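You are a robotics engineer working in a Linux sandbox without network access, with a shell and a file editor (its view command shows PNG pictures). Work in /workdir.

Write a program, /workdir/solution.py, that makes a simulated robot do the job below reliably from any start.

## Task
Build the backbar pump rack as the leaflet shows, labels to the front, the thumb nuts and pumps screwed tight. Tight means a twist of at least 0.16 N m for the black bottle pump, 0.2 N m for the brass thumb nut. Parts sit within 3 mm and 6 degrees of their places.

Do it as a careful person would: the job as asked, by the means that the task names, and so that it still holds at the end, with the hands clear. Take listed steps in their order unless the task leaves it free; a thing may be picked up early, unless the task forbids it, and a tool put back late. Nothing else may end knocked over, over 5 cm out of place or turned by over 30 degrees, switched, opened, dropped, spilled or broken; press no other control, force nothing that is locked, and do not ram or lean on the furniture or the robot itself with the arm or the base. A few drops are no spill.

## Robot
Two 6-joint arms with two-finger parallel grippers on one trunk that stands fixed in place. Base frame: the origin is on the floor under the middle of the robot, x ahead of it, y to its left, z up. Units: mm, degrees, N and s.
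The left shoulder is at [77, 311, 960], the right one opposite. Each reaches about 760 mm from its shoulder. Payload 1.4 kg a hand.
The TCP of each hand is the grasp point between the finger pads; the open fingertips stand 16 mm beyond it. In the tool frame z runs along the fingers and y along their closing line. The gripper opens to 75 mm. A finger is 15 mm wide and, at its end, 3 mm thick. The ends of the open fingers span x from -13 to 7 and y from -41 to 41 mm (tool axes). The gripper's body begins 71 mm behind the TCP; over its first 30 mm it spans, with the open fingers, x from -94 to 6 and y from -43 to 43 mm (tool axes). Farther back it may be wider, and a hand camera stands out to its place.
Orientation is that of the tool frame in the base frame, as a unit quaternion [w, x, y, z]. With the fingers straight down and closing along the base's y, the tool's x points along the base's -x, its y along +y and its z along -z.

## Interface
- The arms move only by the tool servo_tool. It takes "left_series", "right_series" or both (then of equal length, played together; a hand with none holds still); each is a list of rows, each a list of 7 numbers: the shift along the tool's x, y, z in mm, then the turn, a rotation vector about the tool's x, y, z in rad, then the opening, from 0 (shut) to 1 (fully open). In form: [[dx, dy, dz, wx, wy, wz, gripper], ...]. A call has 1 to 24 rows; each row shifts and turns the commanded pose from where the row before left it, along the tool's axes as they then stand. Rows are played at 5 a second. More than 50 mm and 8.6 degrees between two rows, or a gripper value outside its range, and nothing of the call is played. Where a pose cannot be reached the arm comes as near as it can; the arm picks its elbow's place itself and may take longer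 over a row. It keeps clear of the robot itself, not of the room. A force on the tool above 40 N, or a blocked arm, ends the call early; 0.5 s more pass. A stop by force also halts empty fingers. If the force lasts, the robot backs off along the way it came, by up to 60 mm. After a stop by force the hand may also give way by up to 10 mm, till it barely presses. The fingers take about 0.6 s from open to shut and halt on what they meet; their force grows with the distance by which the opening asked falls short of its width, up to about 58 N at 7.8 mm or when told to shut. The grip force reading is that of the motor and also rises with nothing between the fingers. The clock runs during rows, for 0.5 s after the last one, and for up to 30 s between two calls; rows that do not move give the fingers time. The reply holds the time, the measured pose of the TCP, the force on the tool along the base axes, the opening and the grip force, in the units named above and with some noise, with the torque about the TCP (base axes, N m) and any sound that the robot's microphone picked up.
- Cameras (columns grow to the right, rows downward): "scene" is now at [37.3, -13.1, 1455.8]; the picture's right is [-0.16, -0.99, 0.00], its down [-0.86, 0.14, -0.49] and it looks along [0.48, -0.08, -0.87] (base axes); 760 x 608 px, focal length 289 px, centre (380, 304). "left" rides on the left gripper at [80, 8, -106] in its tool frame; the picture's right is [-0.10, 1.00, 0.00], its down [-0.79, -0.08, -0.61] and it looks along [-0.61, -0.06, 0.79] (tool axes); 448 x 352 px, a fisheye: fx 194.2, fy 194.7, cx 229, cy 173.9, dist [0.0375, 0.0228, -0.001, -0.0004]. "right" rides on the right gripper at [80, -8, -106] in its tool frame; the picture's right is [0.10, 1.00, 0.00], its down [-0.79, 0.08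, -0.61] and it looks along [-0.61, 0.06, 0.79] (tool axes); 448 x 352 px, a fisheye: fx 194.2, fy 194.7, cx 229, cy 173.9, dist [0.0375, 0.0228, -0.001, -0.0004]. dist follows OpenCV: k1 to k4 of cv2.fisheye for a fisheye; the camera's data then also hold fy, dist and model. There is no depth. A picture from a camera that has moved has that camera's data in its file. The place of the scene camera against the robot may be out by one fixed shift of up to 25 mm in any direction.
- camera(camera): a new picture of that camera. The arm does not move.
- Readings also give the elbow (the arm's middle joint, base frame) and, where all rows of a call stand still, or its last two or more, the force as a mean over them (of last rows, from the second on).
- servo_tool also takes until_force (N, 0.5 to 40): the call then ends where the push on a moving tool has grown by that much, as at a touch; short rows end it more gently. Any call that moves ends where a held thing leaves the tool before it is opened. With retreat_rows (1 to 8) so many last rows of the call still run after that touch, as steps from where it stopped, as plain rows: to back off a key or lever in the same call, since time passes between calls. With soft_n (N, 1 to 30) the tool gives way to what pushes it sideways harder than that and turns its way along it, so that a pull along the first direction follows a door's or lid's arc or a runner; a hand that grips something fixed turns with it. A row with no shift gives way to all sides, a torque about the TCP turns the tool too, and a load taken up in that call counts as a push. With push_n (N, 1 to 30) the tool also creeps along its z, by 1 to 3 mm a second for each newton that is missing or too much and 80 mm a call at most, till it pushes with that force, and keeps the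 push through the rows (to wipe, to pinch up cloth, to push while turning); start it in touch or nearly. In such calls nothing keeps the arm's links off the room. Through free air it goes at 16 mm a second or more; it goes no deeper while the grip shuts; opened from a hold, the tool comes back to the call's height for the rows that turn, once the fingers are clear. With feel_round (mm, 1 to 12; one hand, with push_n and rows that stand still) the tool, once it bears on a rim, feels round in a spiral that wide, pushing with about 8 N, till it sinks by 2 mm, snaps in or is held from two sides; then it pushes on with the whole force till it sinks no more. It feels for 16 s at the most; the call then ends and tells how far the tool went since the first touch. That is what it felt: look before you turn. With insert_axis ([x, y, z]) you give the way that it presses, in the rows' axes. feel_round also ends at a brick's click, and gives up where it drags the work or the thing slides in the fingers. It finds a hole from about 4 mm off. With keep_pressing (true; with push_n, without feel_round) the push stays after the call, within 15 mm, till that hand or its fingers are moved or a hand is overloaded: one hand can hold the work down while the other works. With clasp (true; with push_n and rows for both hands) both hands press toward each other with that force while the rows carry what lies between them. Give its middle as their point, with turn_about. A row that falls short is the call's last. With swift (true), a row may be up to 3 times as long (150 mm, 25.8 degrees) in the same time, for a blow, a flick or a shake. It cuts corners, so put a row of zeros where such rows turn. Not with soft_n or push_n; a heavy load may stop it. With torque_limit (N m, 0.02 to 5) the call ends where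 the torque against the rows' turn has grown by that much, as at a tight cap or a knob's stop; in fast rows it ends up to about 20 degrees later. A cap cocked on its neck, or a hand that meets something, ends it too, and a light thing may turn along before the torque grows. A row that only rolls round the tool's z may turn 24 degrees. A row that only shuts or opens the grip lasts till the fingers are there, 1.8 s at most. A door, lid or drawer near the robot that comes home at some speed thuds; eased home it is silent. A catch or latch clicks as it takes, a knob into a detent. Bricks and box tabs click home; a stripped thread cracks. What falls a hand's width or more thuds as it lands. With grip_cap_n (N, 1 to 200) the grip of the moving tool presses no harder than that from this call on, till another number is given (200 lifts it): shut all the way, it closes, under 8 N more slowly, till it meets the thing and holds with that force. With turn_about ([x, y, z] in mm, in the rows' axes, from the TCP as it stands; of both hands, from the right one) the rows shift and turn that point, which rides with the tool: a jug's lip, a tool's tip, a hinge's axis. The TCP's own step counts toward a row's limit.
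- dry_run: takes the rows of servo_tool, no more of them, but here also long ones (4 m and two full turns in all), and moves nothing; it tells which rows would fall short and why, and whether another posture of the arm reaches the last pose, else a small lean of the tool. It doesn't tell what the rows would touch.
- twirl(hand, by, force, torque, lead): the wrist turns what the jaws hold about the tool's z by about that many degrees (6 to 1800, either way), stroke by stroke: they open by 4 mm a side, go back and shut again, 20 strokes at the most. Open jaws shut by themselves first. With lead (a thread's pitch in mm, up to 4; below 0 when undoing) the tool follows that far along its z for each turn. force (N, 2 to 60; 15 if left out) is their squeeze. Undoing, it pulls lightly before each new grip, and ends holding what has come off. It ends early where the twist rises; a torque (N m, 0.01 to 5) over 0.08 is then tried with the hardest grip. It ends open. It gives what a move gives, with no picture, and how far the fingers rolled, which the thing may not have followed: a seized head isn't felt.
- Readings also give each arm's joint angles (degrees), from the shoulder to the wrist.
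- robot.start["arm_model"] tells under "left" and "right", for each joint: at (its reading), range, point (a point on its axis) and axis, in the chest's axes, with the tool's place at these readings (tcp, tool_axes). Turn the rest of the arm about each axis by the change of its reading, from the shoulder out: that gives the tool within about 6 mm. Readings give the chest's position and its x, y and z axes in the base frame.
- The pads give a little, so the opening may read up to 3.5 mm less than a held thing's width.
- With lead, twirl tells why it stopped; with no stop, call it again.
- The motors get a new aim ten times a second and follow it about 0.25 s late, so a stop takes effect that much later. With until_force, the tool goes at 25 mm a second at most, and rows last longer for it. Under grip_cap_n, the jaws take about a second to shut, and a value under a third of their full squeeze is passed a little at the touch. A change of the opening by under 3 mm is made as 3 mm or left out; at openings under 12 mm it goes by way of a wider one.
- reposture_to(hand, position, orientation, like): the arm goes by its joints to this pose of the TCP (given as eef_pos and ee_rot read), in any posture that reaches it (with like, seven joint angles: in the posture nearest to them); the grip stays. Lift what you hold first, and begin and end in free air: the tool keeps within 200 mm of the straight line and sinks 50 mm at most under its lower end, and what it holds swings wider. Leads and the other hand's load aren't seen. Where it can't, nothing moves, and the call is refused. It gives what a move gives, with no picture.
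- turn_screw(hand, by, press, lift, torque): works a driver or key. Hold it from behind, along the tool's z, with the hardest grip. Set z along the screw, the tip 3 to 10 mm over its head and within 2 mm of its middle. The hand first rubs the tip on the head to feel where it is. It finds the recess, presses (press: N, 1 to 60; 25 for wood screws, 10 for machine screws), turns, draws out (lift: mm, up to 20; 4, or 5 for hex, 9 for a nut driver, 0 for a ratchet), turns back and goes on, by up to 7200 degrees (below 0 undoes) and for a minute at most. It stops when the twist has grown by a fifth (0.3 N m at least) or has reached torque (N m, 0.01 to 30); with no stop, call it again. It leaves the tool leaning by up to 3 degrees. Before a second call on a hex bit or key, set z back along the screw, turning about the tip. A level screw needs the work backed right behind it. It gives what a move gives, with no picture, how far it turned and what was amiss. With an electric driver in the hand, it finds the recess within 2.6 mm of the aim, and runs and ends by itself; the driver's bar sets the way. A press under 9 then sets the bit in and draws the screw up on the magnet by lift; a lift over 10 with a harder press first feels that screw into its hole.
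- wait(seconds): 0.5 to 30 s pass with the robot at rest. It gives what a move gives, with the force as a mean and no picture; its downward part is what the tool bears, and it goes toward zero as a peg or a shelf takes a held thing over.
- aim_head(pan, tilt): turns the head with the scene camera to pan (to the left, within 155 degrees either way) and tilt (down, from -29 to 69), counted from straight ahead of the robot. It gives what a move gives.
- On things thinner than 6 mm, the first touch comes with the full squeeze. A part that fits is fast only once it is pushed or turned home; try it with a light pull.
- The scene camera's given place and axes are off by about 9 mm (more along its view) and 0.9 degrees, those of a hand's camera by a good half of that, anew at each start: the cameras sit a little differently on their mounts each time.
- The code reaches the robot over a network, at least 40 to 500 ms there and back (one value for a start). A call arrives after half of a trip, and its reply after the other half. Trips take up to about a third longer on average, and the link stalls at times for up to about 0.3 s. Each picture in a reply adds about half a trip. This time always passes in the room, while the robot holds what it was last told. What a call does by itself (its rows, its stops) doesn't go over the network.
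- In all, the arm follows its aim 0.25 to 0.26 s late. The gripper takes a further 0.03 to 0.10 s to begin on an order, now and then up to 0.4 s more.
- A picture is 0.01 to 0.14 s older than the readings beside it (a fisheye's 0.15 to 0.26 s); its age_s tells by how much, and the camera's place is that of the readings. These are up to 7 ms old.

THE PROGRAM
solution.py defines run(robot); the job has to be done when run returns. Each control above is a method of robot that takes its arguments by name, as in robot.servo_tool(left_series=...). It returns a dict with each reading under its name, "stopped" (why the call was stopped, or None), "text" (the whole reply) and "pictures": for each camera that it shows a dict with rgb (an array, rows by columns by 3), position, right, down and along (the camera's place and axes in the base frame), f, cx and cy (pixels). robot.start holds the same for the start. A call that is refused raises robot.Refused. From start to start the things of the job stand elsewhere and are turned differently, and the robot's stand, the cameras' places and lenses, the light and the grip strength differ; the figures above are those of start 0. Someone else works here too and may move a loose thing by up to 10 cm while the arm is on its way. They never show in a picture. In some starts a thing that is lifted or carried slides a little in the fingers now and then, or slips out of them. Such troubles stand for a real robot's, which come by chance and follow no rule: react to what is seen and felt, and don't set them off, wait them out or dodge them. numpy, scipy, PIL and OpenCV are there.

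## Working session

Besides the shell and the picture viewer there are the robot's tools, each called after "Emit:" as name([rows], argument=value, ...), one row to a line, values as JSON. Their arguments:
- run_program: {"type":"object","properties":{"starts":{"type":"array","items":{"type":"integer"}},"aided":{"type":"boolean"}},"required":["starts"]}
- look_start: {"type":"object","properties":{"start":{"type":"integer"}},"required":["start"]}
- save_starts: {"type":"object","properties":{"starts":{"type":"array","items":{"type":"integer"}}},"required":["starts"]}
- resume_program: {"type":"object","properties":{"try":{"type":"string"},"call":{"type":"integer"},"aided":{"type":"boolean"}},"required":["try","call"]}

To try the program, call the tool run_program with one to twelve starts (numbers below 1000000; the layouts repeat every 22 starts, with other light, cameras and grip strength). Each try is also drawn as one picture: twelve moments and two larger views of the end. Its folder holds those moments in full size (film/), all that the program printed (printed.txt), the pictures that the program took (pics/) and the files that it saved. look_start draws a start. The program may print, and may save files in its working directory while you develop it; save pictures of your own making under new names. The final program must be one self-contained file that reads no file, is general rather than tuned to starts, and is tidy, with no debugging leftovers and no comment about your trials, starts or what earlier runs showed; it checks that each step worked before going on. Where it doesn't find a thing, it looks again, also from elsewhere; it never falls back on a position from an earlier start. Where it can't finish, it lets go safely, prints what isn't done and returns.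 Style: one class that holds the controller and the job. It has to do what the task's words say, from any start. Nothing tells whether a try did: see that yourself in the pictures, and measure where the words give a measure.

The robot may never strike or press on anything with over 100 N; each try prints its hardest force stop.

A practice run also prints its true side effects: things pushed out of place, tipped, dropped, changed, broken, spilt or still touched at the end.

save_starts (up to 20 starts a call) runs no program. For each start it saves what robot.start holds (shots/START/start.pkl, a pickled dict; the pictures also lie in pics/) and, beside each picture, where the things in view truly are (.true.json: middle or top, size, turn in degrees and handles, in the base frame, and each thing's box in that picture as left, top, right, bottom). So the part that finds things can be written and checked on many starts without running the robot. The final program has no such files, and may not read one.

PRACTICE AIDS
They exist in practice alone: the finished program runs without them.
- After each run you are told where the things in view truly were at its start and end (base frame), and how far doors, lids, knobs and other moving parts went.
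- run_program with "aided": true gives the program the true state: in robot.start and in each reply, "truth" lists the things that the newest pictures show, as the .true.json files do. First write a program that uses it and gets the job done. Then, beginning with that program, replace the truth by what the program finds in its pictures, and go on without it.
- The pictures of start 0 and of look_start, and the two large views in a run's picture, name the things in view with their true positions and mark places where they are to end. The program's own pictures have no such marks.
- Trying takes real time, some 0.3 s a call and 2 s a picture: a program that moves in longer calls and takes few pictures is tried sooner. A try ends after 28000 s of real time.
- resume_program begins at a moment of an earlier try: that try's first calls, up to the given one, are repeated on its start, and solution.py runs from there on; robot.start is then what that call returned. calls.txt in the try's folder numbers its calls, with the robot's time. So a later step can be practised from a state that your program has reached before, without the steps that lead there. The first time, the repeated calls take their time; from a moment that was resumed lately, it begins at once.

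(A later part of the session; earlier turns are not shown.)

```bash
cd /workdir; awk '/=== STEP 11/,0' runs/040_start50/log.txt | grep -E "STEP|plan |TROUBLE|touched|DONE|entered|INSPECT|relay|in hand|wiggled" | cut -c1-150 | head -60;  grep -B12 "doesn't sit" runs/040_start43/log.txt | cut -c1-150
```

```text
=== STEP 11 ['purple tag']
1125 2325 plan purple tag left [ 7.02  9.87 44.25 46.54] 0.19 30.0 50.0
1144 2368 in hand purple tag 0.32 [-0.01 -0.01  0.98 -0.09 -0.02 -0.18] 49.4
1144 2368 in hand purple tag 0.47 [ -0.03  -0.01  -0.55  -0.27 -15.44  -0.2 ] 49.4
1146 2372 in hand purple tag 0.35 [-0.02  0.07  0.38 -0.03  0.02 -0.06] 49.4
1146 2372 in hand purple tag 0.48 [-1.06 -0.28  1.79 -0.75 16.95  1.65] 49.4
1146 2372 TROUBLE the purple tag has slid in the fingers
1149 2376 in hand purple tag 0.35 [ 0.   -0.01  0.45 -0.2   0.01 -0.14] 49.4
1149 2376 in hand purple tag 0.41 [-0.18  0.12  0.54 -1.69 -3.32 -0.61] 49.4
INSPECT purple tag True at [-123.  -34.   17.] base [396.  28. 756.] lean 90 <400 31 758 y-91 t90>
1205 2489 relay -3.28 [-163.23  354.22    2.3   -90.73   52.38   90.73]
1205 2489 plan purple tag left [-4.71  5.05 54.7  65.35] -0.41 70.0 50.0
1220 2528 in hand purple tag 0.58 [-0.01 -0.38  0.31  0.03 -1.37 -0.19] 49.0
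1222 2535 in hand purple tag 0.53 [-0.05 -0.14  0.71 -0.05 -1.94 -0.25] 49.0
INSPECT purple tag True at [-172.  371.    4.] base [350. 433. 744.] lean 86 <351 435 742 y-149 t90>
1234 2556 plan purple tag left [ 1.81  9.75 67.47 71.56] 121.36 50.0 50.0
1245 2576 in hand purple tag 0.75 [-0.02 -0.29 -0.84 -0.12  0.53 -0.2 ] 49.2
1248 2588 in hand purple tag 0.43 [ 0.   -0.16 -0.11 -0.12  0.05  0.22] 49.2
1251 2592 in hand purple tag 0.48 [ 0.04 -0.16 -0.28 -0.03 -0.41  0.31] 49.2
1253 2596 touched 0 [-0.4  0. ] 0.39 [-2.1   0.64 -2.58] [-0.    1.11 -0.06 -0.2   0.08  0.  ]
1256 2601 entered 0 [ -1.16  -0.28 -10.57]
DONE 2605 purple tag [ 0.02 -0.22 -1.12  0.1   0.06  0.01] <457 137 766 y89 t0> <522 64 801 y-91 t0>
=== STEP 12 ['orange tag']
1260 2605 plan orange tag right [ 6.31 10.   34.66 37.21] -0.46 30.0 50.0
1277 2645 in hand orange tag 0.35 [-0.08 -0.24  0.52 -0.15  2.15  0.12] 49.2
1277 2645 in hand orange tag 0.42 [  3.74  -0.27  -5.11  -0.45 -19.52  -0.02] 49.2
1279 2648 in hand orange tag 0.28 [-0.11 -0.12  0.74 -0.07  3.31  0.24] 49.2
1279 2648 in hand orange tag 0.56 [ 0.5  -0.21  0.67 -0.5   7.58  0.67] 49.2
1282 2652 in hand orange tag 0.52 [-0.05 -0.07 -2.11 -0.04  4.74  0.05] 49.2
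1282 2652 TROUBLE the orange tag has slid in the fingers
1286 2658 in hand orange tag 0.51 [-0.02 -0.14 -0.2  -0.09  0.57  0.18] 49.2
INSPECT orange tag True at [-121. -102.   29.] base [398. -40. 767.] lean 163 <404 -40 763 y-91 t8>
1341 2769 relay -inf None
1341 2769 plan orange tag right [ 3.66 10.   48.53 61.22] 0.45 160.0 50.0
1359 2813 in hand orange tag 0.61 [ 0.19 -0.09 -2.   -0.08 -4.2   0.28] 49.4
1361 2817 in hand orange tag 0.76 [ 0.17 -0.08 -2.05 -0.05 -4.    0.44] 49.4
INSPECT orange tag True at [-123. -322.    2.] base [ 393. -260.  741.] lean 90 <401 -257 742 y-96 t90>
1374 2839 relay -4.12 [-172.23 -332.19    2.3    69.28  -69.28   69.28]
1374 2839 plan orange tag right [-4.12  8.08 19.64 24.39] -5.49 90.0 50.0
1389 2875 in hand orange tag 0.61 [ 0.17 -0.09 -1.92 -0.   -0.09 -0.06] 49.2
1391 2880 in hand orange tag 0.47 [ 0.26 -0.49 -2.37 -0.13  0.31 -1.07] 49.2
INSPECT orange tag True at [-173. -351.    2.] base [ 343. -289.  742.] lean 90 <350 -286 742 y1 t90>
1405 2906 plan orange tag right [-4.99  8.08 19.64 24.39] -89.36 50.0 50.0
1419 2931 in hand orange tag 0.65 [ 0.04 -0.26 -0.96 -0.13  0.42 -0.73] 49.2
1422 2939 in hand orange tag 0.51 [-0.03  0.1  -2.46  0.21  0.14 -0.25] 49.2
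1425 2942 in hand orange tag 0.49 [ 0.    0.03 -2.58  0.2  -0.31 -0.1 ] 49.2
1427 2947 touched 0 [-0.4  0. ] 0.13 [-0.17  0.36  0.29] [ 0.09  1.42 -0.3   0.42  0.1  -0.03]
1428 2949 wiggled [ 4.21  1.82 -0.36]
1431 2953 in hand orange tag 0.49 [-0.03  0.03 -2.52  0.22 -0.09 -0.1 ] 49.2
1435 2961 touched 1 [-0.4  0. ] 0.44 [-0.73 -0.66 -0.66] [-0.13  1.3  -0.21  0.25 -0.09  0.06]
1436 2963 wiggled [ 4.17  2.01 -0.3 ]
1439 2966 in hand orange tag 0.5 [-0.03  0.01 -2.65  0.14  0.12 -0.05] 49.2
1440 2969 touched 2 [-1.7  0. ] 0.2 [-1.84 -0.11 -0.51] [-0.11  1.33  0.   -0.06  0.06  0.03]
1441 2971 wiggled [3.61 1.62 0.48]
1444 2974 in hand orange tag 0.46 [-0.03  0.04 -2.51  0.11  0.13 -0.15] 49.2
1447 2981 touched 3 [0.9 0. ] 0.21 [ 1.13  0.26 -0.7 ] [-0.05  1.42 -0.56  0.84  0.01  0.03]
1448 2983 wiggled [ 5.72  0.47 -2.91]
1452 2988 in hand orange tag 0.46 [ 0.    0.   -2.7   0.1  -0.23 -0.03] 49.2
1454 2993 touched 4 [-0.4  1. ] 0.33 [-0.26  0.71 -0.35] [ 0.05  1.45 -0.28  0.4   0.12  0.02]
1455 2995 wiggled [3.44 2.29 0.15]
   ERR green bottle [ 0.5 -0.3 -0.1] tilt 1 0.4 az 55 rack [524.0, -85.0, 801.0] -90.0
199 431   settle 0 11.58 [ 0.42  0.68  0.    0.03 -1.01  0.01] [ 0.    0.    0.   -0.27  0.    0.36]
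200 434   settle 1 12.03 [ 0.24  0.16  0.   -0.13 -1.07  0.16] [0. 0. 0. 0. 0. 0.]
201 436 touched 0 [-0.4  0. ] 0.32 [-0.99  0.43 -2.77] [-0.04  1.12 -0.3   0.2  -0.11  0.07]
202 438 lowered [-0.58 -1.27 12.82 -0.28  0.12  0.03] [ 0.27  1.08  0.58 -0.56  0.72 -0.82]
203 440 lowered [-0.58 -1.76  6.14 -0.15 -0.15  0.04] [ 0.27  0.97  0.74 -0.96  0.52 -0.7 ]
204 442 lowered [-0.39 -1.74  1.08 -0.15 -0.15  0.04] [ 0.23  1.19  0.83 -1.29  0.54 -0.72]
204 442 entered 0 [  1.63   0.72 -20.22]
208 446 match rack 1 [0.68 0.44 0.5  0.35] 300.98 [ 1.04 -0.29  0.2   0.03 -0.12 -0.12]
208 446 match green bottle 1 [0.43] 36.96 [-0.38  0.05  0.77  0.32 -0.25 -0.22]
208 446 match green bottle 1 [0.53] 48.63 [-0.59  0.27  0.84  0.5  -0.2  -2.32]
208 446 print -0.01
208 446 TROUBLE the green bottle doesn't sit in its place
```

```bash
cd /workdir; wc -l src/*; cat build.sh; cat src/70_handling.py
```

```text
   190 src/10_geometry.py
   160 src/20_camera.py
   264 src/30_shapes.py
   205 src/40_fitting.py
   142 src/42_fallen.py
   159 src/45_grips.py
   374 src/50_control.py
   127 src/60_survey.py
   469 src/70_handling.py
    99 src/72_relays.py
   118 src/75_recovery.py
   131 src/80_job.py
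  2438 total
#!/bin/bash
# build.sh            -> final solution.py ;  build.sh exp.py -> dev version with job(d)
cd /workdir
if [ $# -eq 0 ]; then python3 tools/strip.py; else cat src/*.py tools/devmix.py "$@" > solution.py; fi
cat src/*.py > tools/lib.py
python3 -m py_compile solution.py

    # -------------------------------------------------------------- keeping track

    def match(self, names, views, *spreads, carried=(), least=0.3):
        """Moves parts together to where the views show them; tells whether they were seen there.

        All but the first may also shift a little by themselves. A later spread is tried if the fit is poor.
        """
        best, top = [], least
        for k, spread in enumerate(spreads):
            trials, shots = [copy_of(self.parts[name]) for name in names], [copy.copy(view) for view in views]
            loose = ([(trials, shift(*trials[0].pose[:3, 3]), spread)] + [([trial], trial.pose, PLAY) for trial in trials[1:]]
                     + [([view], shift(*view.pose[:3, 3]), JITTER) for view in shots if len(views) > 1])
            share, count = fit(loose, trials, shots, self.blockers(*names) + list(carried))
            self.say("match", names[0], len(views), share, count.sum(), to_twist(inverse(self.parts[names[0]].pose) @ trials[0].pose))
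            score = (share @ count - 3 * k) / max(count.sum(), 10) - 0.05 * k
            if score > top:
                best, top = trials, score
            if top > 0.55:
                break
        for trial in best:
            self.parts[trial.name].pose = trial.pose
        return bool(best)

    def confirm(self, name, views):
        """Locates a part from some views; tells whether the last one shows it by itself."""
        spread = np.array([2, 2, 0.5, 0.1, 0.1, 2]) * (1.5 if len(views) == 1 else 1)
        return self.match([name], views[-1:], spread) and self.match([name], views, (1.5, 1.5, 0.5, 0.1, 0.1, 1.5))

    def look_from(self, hand, pose):
        self.travel(hand, pose)
        return self.look(hand)

    def carried(self, hand):
        return self.tool(hand) @ self.held[hand].pose

    def holds(self, hand):
        return bool(self.held[hand]) and self.gap(hand) > max(self.held[hand].width - 4.5, 0.4)

    def has_slid(self, hand):
        held = self.held[hand]
        return (apply(inverse(held.pose), PAD) - apply(held.grip, PAD))[2] > held.how.slide or lean_of(held.grip @ held.pose) > 10

    def check_grip(self, hand, view):
        """Sees how the held part sits in the fingers; it slides down and swings more readily than it shifts."""
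        held, tool = self.held[hand], view.pose @ inverse(view.mount)
        if not self.holds(hand):
            raise Trouble(f"the {held.name} has slipped out")
        frame, trials = flat_pose(*apply(tool, PAD), yaw_of(tool @ turn(2, 90)) + 90), []
        swing = min(np.ptp(held.shape.skin, axis=0).max() / 60, 1)
        for spread in ((0.4, 0.4, 2, 0.6, 2.5 * swing, 1.5), (2, 0.6, 6, 2, 10 * swing, 3)):
            trial = Part(held.name, held.shape, tool @ held.taken)
            share = fit([([trial], frame, spread)], [trial], [view], self.blockers())[0][0]
            self.say("in hand", held.name, share, to_twist(inverse(frame) @ trial.pose @ inverse(tool @ held.taken) @ frame), self.gap(hand))
            trials.append((share - 0.13 * len(trials), trial))
            if share > 0.42:
                break
        share, trial = max(trials, key=lambda pair: pair[0])
        self.say("colour", colour_shown(Part(held.name, held.shape, tool @ held.pose), view))
        if share > 0.2:
            held.pose = inverse(tool) @ trial.pose
            held.taken = held.taken if trial is trials[0][1] else held.pose
        elif colour_shown(Part(held.name, held.shape, tool @ held.pose), view) < 0.5:
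            raise Trouble(f"the {held.name} is not in the fingers as it was")

    def sight(self, hand, host):
        """Looks at the held part, at the rack and at the part of it that is worked on."""
        for part in map(self.parts.get, self.built[1:]):  # a part's play in its seat has to be seen again and again
            part.pose = self.place_of(part) @ from_twist(0.7 * to_twist(inverse(self.place_of(part)) @ part.pose))
        for _ in range(2):
            view, carried = self.look(hand), []
            if self.held[hand]:
                self.check_grip(hand, view)
                if self.has_slid(hand):
                    raise Trouble(f"the {self.held[hand].name} has slid in the fingers")
                carried = [Part("load", self.held[hand].shape, self.carried(hand))]
            if self.match(self.built, [view], (1.2, 1.2, 0.6, 0.12, 0.12, 0.4), (5, 5, 2, 0.3, 0.3, 1.6), carried=carried, least=0.4):
                if host != "rack":
                    self.match([host], [view], (0.6, 0.6, 0.2, 0.2, 0.2, 0.7), carried=carried)
                self.judge(hand)
                return view
        raise Trouble("the rack is not where it was")

    def viewpoints(self, hand, name, pose):
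        """Tool poses from which to see a part: high above it, then on either side of the line of sight at a pose."""
        spot, others = apply(pose, PAD), self.obstacles(hand)
        azimuth, tilt, distance = grid(ROUND[::2], (10, 25, 40, 55), (55, 90, 130, 190)).T
        poses = shift(*spot) @ pointing(azimuth, tilt) @ shift(z=-distance)
        joints, spare = self.reach(hand, poses)
        eyes, ahead = apply(poses, self.mount[hand][:3, 3]), unit(spot - apply(pose, self.mount[hand][:3, 3]))
        across, height = np.cross(ahead, unit(spot - eyes)), np.minimum(poses[:, 2, 3], eyes[:, 2] - 20)
        ease = -np.abs(joints - self.reach(hand, pose)[0]).max(1) / 180 - np.abs(joints[:, 4] - 90) ** 3 / 2e6
        worth = ease + 170 * np.linalg.norm(across, axis=1) / np.linalg.norm(spot - eyes, axis=1)
        planes = np.concatenate([p.planes(3) for p in others if p.name != name])

        def best(worth, allowed):
            return list(itertools.islice((i for i in np.argsort(-worth) if allowed[i] and spare[i] > 8
                                          and not hidden(spot[None], eyes[i], planes, own=True)[0]
                                          and clearance(self.riding(hand), poses[[i]], others)[0] > 18
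                                          and self.arm_gap(hand, joints[i], others) > 10), 1))

        sides = sorted(best(worth, across[:, 2] > 0.25) + best(worth, across[:, 2] < -0.25),
                       key=lambda i: np.abs(joints[i] - self.joints(hand)).max())
        return poses[best(ease + np.minimum(height, 160) / 40 - distance / 200, height > 80) + sides]

    # -------------------------------------------------------------- taking

    def staleness(self, name, hand, grips):
        """A penalty for grips like those that have been tried already."""
        return sum((5 * np.exp(-np.abs(grips[:, :3, 2] - tried.grip[:3, 2]).sum(1) / 0.5)
                    for tried in self.tried if (tried.name, tried.hand) == (name, hand)), np.zeros(len(grips)))

    def ease(self, hand, poses, ends):
        """How well an arm gets to rows of tool poses, of which some are the ends of its way; -inf where it doesn't."""
        joints, spare = self.reach(hand, poses)
        ease = (-10 * np.exp(-spare[:, ends].min(1).clip(0) / 30) - 6 * np.exp(-spare.min(1).clip(0) / 8)
                - np.abs(joints[..., 4] - 90).max(1) ** 3 / 1e5)
        return np.where(spare.min(1) > 2, ease, -np.inf), joints

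    def plan(self, parts, goals, how):
        """The best way, of those not tried in vain, by which one of some like parts gets to one of the goal poses."""
        options = []
        for part, hand, (k, goal) in itertools.product(parts, SIDE, enumerate(goals)):
            rows = np.flatnonzero(how.from_above(part.pose) & how.from_above(goal))
            grips = how.grips[rows]
            take, put = part.pose @ grips, goal @ shift(z=how.depth if how.torque else 0) @ grips
            last = goal @ flat_pose(0, 0, how.depth - 3, -FIRST_TWIST) @ grips if how.torque else put
            poses = np.stack([take, shift(z=15) @ take @ shift(z=-25), shift(z=how.rise(part.pose)) @ take, last, last @ shift(z=-30),
                              shift(z=how.depth + how.over + how.tail * upright(goal) + 18) @ goal @ grips, put], 1)
            ease, joints = self.ease(hand, poses, [0, 3, 6])
            ease -= how.penalties[rows] + lean_of(goal) * upright(goal) / 3 + self.staleness(part.name, hand, grips)
            options += [(ease[i], part, hand, k, rows[i], poses[i], joints[i]) for i in np.flatnonzero(np.isfinite(ease))]
        best, top = None, -np.inf
        for ease, part, hand, k, i, poses, joints in sorted(options, key=lambda o: -o[0]):
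            if ease + 10 <= top:
                break
            others = self.others(part.name)
            gripper = Part("gripper", gripper_shape(round(how.openings[i]), 2), np.eye(4))
            planes = np.concatenate([p.planes() for p in others])
            ease -= 3 * sum(hidden(apply(pose, [PAD]), apply(pose, self.mount[hand][:3, 3]), planes, own=True)[0] for pose in poses[[0, 6]])
            gap = clearance([gripper], poses[[0, 1, 3, 4]], others).min() if ease + 10 > top else -np.inf
            ease -= (gap < 0.5) * (GRAZING_COST - 4 * gap)
            if gap < -2.5 or ease + 10 <= top:
                continue
            room = min(10, *clearance([gripper], shift(z=7) @ poses, others), *(self.arm_gap(hand, q, others) for q in joints[[0, 3]]))
            if room > (1 if gap >= 0.5 else -2) and ease + room > top:
                best, top = Plan(part.name, hand, how.grips[i], how.widths[i], how.openings[i], k, ease + room), ease + room
                self.report = np.array([top, room, self.reach(hand, poses)[1].min(), self.reach(hand, poses[[0, 6]])[1].min()])
        return best

    def use(self, hand):
        """Parks the other hand, out of this one's way."""
        for other in SIDE:
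            if other != hand and np.abs(self.joints(other) - PARKED).max() > 6:
                self.park(other)

    def take(self, plan):
        """Picks a part up."""
        name, hand, grip, width = plan[:4]
        part, how, views = self.parts[name], HANDLING[kind_of(name)], []
        self.say("plan", name, hand, self.report, yaw_of(part.pose @ grip @ turn(2, 180)), 180 - lean_of(grip), width)
        self.use(hand)
        self.opening[hand], self.wanted = plan.opening, name
        stations = self.viewpoints(hand, name, part.pose @ grip)
        for pose in stations:
            views.append(self.look_from(hand, pose))
            if not self.confirm(name, views):  # not every side shows a part well
                views[-1] = self.look_from(hand, stations[0])
                if not self.confirm(name, views):
                    raise Trouble(f"the {name} is not where it was")
        self.tried.append(plan)
        self.travel(hand, shift(z=15) @ part.pose @ grip @ shift(z=-25))
        self.glide(hand, shift(z=13) @ part.pose @ grip, 8)
        self.match([name], views[-2:] + [self.look(hand)], (1.5, 1.5, 0.5, 0.1, 0.1, 1.5))
        self.settle(hand, part.pose @ grip, PAD, 1.5, hover=10)
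        if self.settle(hand, part.pose @ grip, PAD, 1.2) > 4.5:
            raise Trouble(f"the fingers don't get round the {name}")
        heights = apply(part.pose, part.shape.skin)[:, 2]
        if np.ptp(heights) < 8 and heights.min() < 10:  # the fingertips go down to what a flat part lies on
            self.dip(hand, PAD, 3.5)
        seat = inverse(self.tool(hand)) @ part.pose
        self.set_opening(hand, 0, grip_cap_n=how.force)
        self.say("closed", self.gap(hand), self.reply[f"{hand}_finger_force"])
        if not max(width - 4.5, 0.4) < self.gap(hand) < width + 3:
            raise Trouble(f"the fingers missed the {name}")
        held = self.held[hand] = Part(name, part.shape, shift(y=-apply(seat @ grip, PAD)[1]) @ seat)
        held.taken, held.source, held.how, held.seat, held.to_go = held.pose, part.pose, how, None, 0
        held.grip, held.width, held.opening = grip, width, plan.opening
        del self.parts[name]
        if upright(part.pose):
            self.glide(hand, shift(z=how.rise(part.pose)) @ self.tool(hand), 8)
        else:
            self.lift_clear(hand, 20)
        self.check_grip(hand, self.look(hand))

    # -------------------------------------------------------------- putting

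    def move_part(self, hand, pose, step=3, **options):
        self.glide(hand, pose @ inverse(self.held[hand].pose), step, **options)

    def hover(self, hand, pose, enough):
        """Brings the held part to where a dip takes it to a pose."""
        held = self.held[hand]
        length = np.ptp(held.shape.skin[:, 1])
        return self.settle(hand, pose @ inverse(held.pose), held.pose[:3, 3], enough, 9 + held.how.over, length * (length > 40))

    def enter(self, hand):
        """Feels for the mouth of its place with the held part, touch by touch, till the part goes in."""
        held, how, rim = self.held[hand], self.held[hand].how, [0.2]

        def past_mouth():
            return (self.carried(hand) - self.place_of(held))[:3, 3] - how.depth * Z

        for touch, spot in enumerate(landing_spots(how)):
            offset = shift(*apply(turn(2, yaw_of(self.tool(hand) @ turn(2, 90)) - 90), np.r_[spot, how.depth]))
            self.hover(hand, offset @ self.place_of(held), 1.5 * how.slack)
            self.sight(hand, held.host)
            goal, inside = self.place_of(held), max(np.percentile(rim, 60) - 1.4, -2.3)
            error = self.hover(hand, offset @ goal, 0.45 * how.slack)
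            for _ in range(2):
                self.dip(hand, held.pose[:3, 3], past_mouth()[2] + 5.5)
                if past_mouth()[2] < inside - 0.8 or self.trailing(hand)[1] > 1.1:
                    break
            self.say("touched", touch, spot, error, apply(turn(2, -yaw_of(self.tool(hand) @ turn(2, 90)) + 90), past_mouth()), self.trailing(hand))
            if past_mouth()[2] > inside and not how.torque:
                self.wiggle(hand, shift(z=-5) @ offset @ goal)
                self.say("wiggled", apply(turn(2, -yaw_of(self.tool(hand) @ turn(2, 90)) + 90), past_mouth()))
            rim.append(past_mouth()[2])
            if rim[-1] < inside and np.linalg.norm(past_mouth()[:2]) < 4 + how.slack + 0.1 * touch:
                if self.take_thread(hand) if how.torque else self.lower(hand, goal):
                    self.say("entered", touch, apply(turn(2, -yaw_of(self.tool(hand) @ turn(2, 90)) + 90), past_mouth()))
                    return
                if not how.torque:
                    self.move_part(hand, shift(z=how.depth + how.over + 3) @ goal, free=False)
            for _ in range(3):
                if past_mouth()[2] < how.over + 5:
                    self.dip(hand, held.pose[:3, 3], past_mouth()[2] - how.over - 11)
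        raise Trouble(f"the {held.name} doesn't go in")

    def wiggle(self, hand, pose):
        """Presses the held part toward a pose while turning it to and fro."""
        held = self.held[hand]
        swing = np.degrees(4 / np.ptp(held.shape.skin[:, 1])) * np.array([0.5, 1, 0.3, -0.4, -1, -0.4, 0])
        axis = shift(*pose[:3, 3])
        tools = axis @ turn(2, swing) @ inverse(axis) @ pose @ inverse(held.pose)
        self.follow(hand, tools[(self.reach(hand, tools)[1] > 0) | (swing == 0)], free=False)

    def take_thread(self, hand):
        """Twists the held part, and tries by a light pull whether its thread has taken.

        A pump ends facing the way that it faced when the thread took, so it is started a second time from the front.
        """
        held, start = self.held[hand], self.carried(hand)
        stages = [0, -FIRST_TWIST] + [-yaw_of(inverse(self.place_of(held)) @ start), -FIRST_TWIST] * bool(held.how.tail)
        for first, last in zip(stages, stages[1:]):
            self.follow(hand, shift(z=-2) @ start @ turn(2, np.linspace(first, last, 10)[1:]) @ inverse(held.pose), free=False)
            self.say("stage", yaw_of(inverse(self.place_of(held)) @ self.carried(hand)), (self.carried(hand) - start)[:3, 3], self.trailing(hand))
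        twisted = self.carried(hand)
        self.say("twisted", (twisted - start)[:3, 3])
        for pull, most in ((9.5, 3), (14, 5.5)):
            self.move_part(hand, shift(z=pull) @ twisted, 3.5, free=False)
            self.say("pulled", pull, (self.carried(hand) - twisted)[2, 3], self.reply[f"{hand}_ft_force"])
            if (self.carried(hand) - twisted)[2, 3] < most and np.linalg.norm((twisted - start)[:2, 3]) < 4.5:
                return True
        self.move_part(hand, shift(z=14) @ start)
        return False

    def lower(self, hand, goal):
        """Lowers the held part from the mouth of its place; tells whether it gets to its seat."""
        stalls, fall = 0, self.held[hand].how.fall
        for _ in range(18):
            off = (self.carried(hand) - goal)[:3, 3]
            aim = shift(*off[:2] / 2, max(off[2] - 9, -3)) @ goal
            if stalls:
                self.wiggle(hand, aim)
            else:
                self.move_part(hand, aim, 2, free=False)
            left = (self.carried(hand) - goal)[2, 3]
            self.say("lowered", to_twist(inverse(goal) @ self.carried(hand)), self.trailing(hand))
            stalls = (stalls + 1) * (left > off[2] - 1.5)
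            if left < 1.2 or stalls > 2 * (left > fall):
                break
        return left < fall and np.linalg.norm((self.carried(hand) - goal)[:2, 3]) < 3 + fall / 2

    def release(self, hand):
        """Opens the fingers, once the arm has stopped pushing or pulling, so that it doesn't spring away."""
        held = self.held[hand]
        self.drive(hand, [self.joints(hand)], free=False)
        held.pose, self.parts[held.name], self.held[hand] = self.carried(hand), held, None
        self.set_opening(hand, held.opening)

    def withdraw(self, hand):
        self.glide(hand, shift(z=6) @ self.tool(hand) @ shift(z=-30), 8)

    def place_of(self, part):
        """Where a part belongs; one that has taken its thread is as far up as it still has to go."""
        return self.parts[part.host].pose @ part.seat @ flat_pose(0, 0, max(part.to_go, 0) / 360 * part.how.pitch, part.to_go)

    def put(self, hand):
        """Carries the held part to its place, and sets it in."""
        held, how = self.held[hand], self.held[hand].how

        def over(height):
            return shift(z=how.depth + how.over + height) @ self.place_of(held) @ inverse(held.pose)

        for aside in (how.aside, 65, 130):
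            station = shift(-aside) @ over(how.tail + 12 if how.tail else 24)
            seen = apply(inverse(station @ self.mount[hand]), self.place_of(held)[:3, 3])
            if -seen[1] < 0.85 * seen[2]:
                break
        self.travel(hand, station)
        self.sight(hand, held.host)
        if aside:
            self.travel(hand, over(how.tail + 12 if how.tail else 22))
        for height in (how.tail + 6, how.tail - 20, 12) if how.tail else (12,):
            self.glide(hand, over(height), 6)
        self.enter(hand)

    def seated(self, name, views):
        """Whether the views show a part that was let go in its place."""
        part = self.parts[name]
        place = part.pose = self.place_of(part)
        seen = self.match([name], views, (0.7, 0.7, 1.5, 0.7, 0.7, 0.7), (2, 2, 4, 2.5, 2.5, 3))
        self.say("print", print_shown(part, views, self.blockers(name)))
        return (seen and np.linalg.norm((part.pose - place)[:3, 3]) < 4 and lean_of(part.pose) < 5
                and print_shown(part, views, self.blockers(name)) >= 0)

    def lift_clear(self, hand, enough=9):
        """Lifts the hand straight up till it is clear of everything, as far as the arm reaches and nothing is in the way."""
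        poses = shift(z=np.arange(0, 141, 5.0)) @ self.tool(hand)
        joints, spare = self.reach(hand, poses)
        gaps = clearance(self.riding(hand), poses, self.obstacles(hand), enough)
        count = 1 + np.cumprod((spare[1:] > 0) & (gaps[1:] > min(gaps[0], 3) - 3)).sum()
        self.drive(hand, joints[:gaps[:count].argmax() + 1])

    def set_down(self, hand, pose):
        """Leaves the held part where it comes to rest at a pose; only a pump that is to stand has a hole to find."""
        held = self.held[hand]
        how = held.how = HANDLING[kind_of(held.name)].relay
        held.seat, height = None, how.rise(pose)
        self.travel(hand, shift(z=max(height, 25) + 4) @ pose @ inverse(held.pose))
        with contextlib.suppress(Trouble):
            self.check_grip(hand, self.look(hand))
        for spot in landing_spots(how)[6:13]:
            self.hover(hand, shift(*spot, max(height - 14, 11)) @ pose, 0.8)
            if self.lower(hand, shift(*spot) @ pose) or not (how.tail and upright(pose)):
                self.release(hand)
                held.pose = shift(*(held.pose - pose)[:2, 3]) @ pose
                return self.withdraw(hand)
            self.move_part(hand, shift(z=max(height, 25)) @ pose, 5)
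        raise Trouble(f"the {held.name} can't be set down")

    # -------------------------------------------------------------- screwing

    def free_opening(self, name):
        """The opening at which the fingers pass all round a part."""
        return round(2 * np.linalg.norm(self.parts[name].shape.skin[:, :2], axis=1).max() + 10)

    def sweep(self, name, place):
        """The hand and the grips, from first to last, of the best clockwise stroke round a place."""
        how, others, axis = HANDLING[kind_of(name)], self.others(name), shift(*place[:3, 3])
        wide, narrow = (Part("gripper", gripper_shape(w, 3), np.eye(4)) for w in (self.free_opening(name), round(how.widths[0] + 12)))
        best, top = None, -np.inf
        for hand, row in itertools.product(SIDE, np.flatnonzero(TILTS >= 25)):
            grips = how.grips[row::len(TILTS)][::-1]
            poses = axis @ grips
            joints, spare = self.reach(hand, np.stack([poses, shift(z=12) @ poses], 1))
            good = (spare.min(1) > 12) & (np.abs(joints[:, 0, 4] - 90) < 68)
            good[good] = clearance([wide], RAISED @ poses[good], others) > 2.5
            good[good] = clearance([narrow], shift(z=3) @ poses[good], others) > 2.5
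            good[good] = [self.arm_gap(hand, q, others) > 3 for q in joints[good, 0]]
            runs = ndimage.label(good)[0]
            run = np.flatnonzero(good & (runs == np.argmax(np.bincount(runs, good))))
            run = run[max(len(run) - 19, 0) // 2:][:19]
            if len(run) < 4:
                continue
            worth = (len(run) - 6 * np.exp(-spare[run, 0].min() / 25) - row / 10
                     - 2 * self.staleness(f"turning {name}", hand, grips[run]).mean())
            if how.tail:  # a stroke has to take the nozzle past a finger, and one has to be left at the end
                worth += (2 * min(len(run) - 1 - np.ptp(nozzle_zone(grips[0])) / STEP, 4)
                          + 2 * min(len(run) - 1 - first_grip(poses[run], place), 4) - 0.5 * len(run))
            if worth > top:
                best, top = (hand, grips[run]), worth
                self.report = np.array([len(run), spare[run].min(), len(run) - 1 - np.ptp(nozzle_zone(grips[0])) / STEP, len(run) - 1 - first_grip(poses[run], place)])
        if best is None:
            raise Trouble(f"no room to turn the {name}")
        return best

    def circle(self, hand, poses, index, wide, narrow=None):
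        """Opens the fingers and takes them round a part to one of some poses; with narrow they come down there to grip."""
        now = np.argmax(poses[:, :3, 2] @ self.tool(hand)[:3, 2])
        steps = np.linspace(now, index, (abs(index - now) + 3) // 2).round().astype(int)
        rows = [(self.joints(hand), opening) for opening in (0, self.gap(hand) + 10) if self.opening[hand] == 0]
        rows += [(joints, wide) for joints in self.reach(hand, RAISED @ poses[steps])[0]]
        if narrow:
            rows += zip(self.reach(hand, shift(z=np.array([3, 0])) @ poses[index])[0], (wide, narrow))
        path, openings = zip(*rows)
        self.drive(hand, np.array(path), openings=openings, swift=True)

    def twist(self, hand, poses, how):
        """Turns what the fingers have closed on as the poses turn; gives the angle, and whether it met its torque."""
        start = self.tool(hand)
        poses = shift(*-start[:3, 1] * apply(inverse(start) @ poses[0], PAD)[1]) @ poses
        sink = shift(z=-how.pitch * STEP / 360 * np.arange(1, len(poses)))
        try:
            self.follow(hand, sink @ poses[1:] @ inverse(poses[0]) @ start, free=False, torque_limit=how.torque)
            stopped = self.reply[f"{hand}_wrist_torque"][2] > how.torque + 0.1
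            self.say("turned", self.trailing(hand), self.reply[f"{hand}_wrist_torque"], self.reply[f"{hand}_ft_force"], self.gap(hand))
        except Stopped as stop:
            stopped = "torque" in str(stop) or "left the tool" in str(stop)
            if not stopped:
                raise
        return max(-wrap(yaw_of(self.tool(hand) @ inverse(start))) - 5 * stopped, 0), stopped

    def screw(self, name):
        """Turns a part that has taken its thread, stroke by stroke, till it has twice met its torque at the thread's end."""
        part, how = self.parts[name], HANDLING[kind_of(name)]
        hand, grips = self.sweep(name, self.parts[part.host].pose @ part.seat)
        self.tried.append(Plan(f"turning {name}", hand, grips[len(grips) // 2], *[None] * 4))
        self.say("sweep", hand, self.report, wrap(yaw_of(grips[0]) + 180), 180 - lean_of(grips[0]))

        def ring():
            part.pose = self.place_of(part)
            return shift(*part.pose[:3, 3]) @ grips

        front, opening, width = np.abs(grips[:, 1, 2]).argmin(), self.free_opening(name), how.widths[0]
        self.use(hand)
        self.opening[hand] = opening
        self.travel(hand, RAISED @ ring()[front] @ shift(z=-32))
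        self.glide(hand, RAISED @ ring()[front], 5)
        stops = misses = 0
        for count in range(int(2 * how.turns * 360 / STEP / (len(grips) - 1)) + 10):
            if stops or misses or count % 3 == 0 or how.tail and part.to_go < 200:
                if count:
                    self.circle(hand, ring(), front, opening)
                view = self.sight(hand, part.host)
                if how.tail:
                    ring()
                    reckoned = part.pose
                    self.match([name], [view], (0.5, 0.5, 0.7, 0, 0, 14 if stops or misses else 5))
                    part.to_go += yaw_of(inverse(reckoned) @ part.pose)
            poses = ring()
            if stops >= 2 and part.to_go < (25 if how.tail else 450):
                self.mark(f"{name} tight", hand=hand, grips=grips)
                return self.withdraw(hand)
            if stops == 4:
                break
            first = first_grip(poses, part.pose) if how.tail else 0
            self.circle(hand, poses, first, opening, width + 12)
            self.settle(hand, poses[first], PAD, 2.5)
            self.set_opening(hand, 0, grip_cap_n=how.force)
            self.say("stroke", count, first, (self.tool(hand) - poses[first])[:3, 3], part.to_go, self.gap(hand), self.tru(name), self.tru("rack"))
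            misses = (misses + 1) * (not width - 4.5 < self.gap(hand) < width + 1)
            if misses >= 3 and self.gap(hand) < width:
                self.built.remove(name)
                self.lost[name] = self.parts.pop(name).pose
                raise Trouble(f"the {name} is not on its thread")
            if misses == 0 or misses > 1 and self.gap(hand) > width:
                angle = 45 if stops else max(part.to_go, 0) + 105 / how.pitch
                angle, stopped = self.twist(hand, poses[first:][:int(angle / STEP) + 1], how)
                self.say("stroke turned", angle, stopped)
                part.to_go, stops = part.to_go - angle, (stops + 1) * stopped
        raise Trouble(f"the {name} doesn't get tight")

    def mark(self, name, **values):
        pass

    def judge(self, hand):
        pass
```

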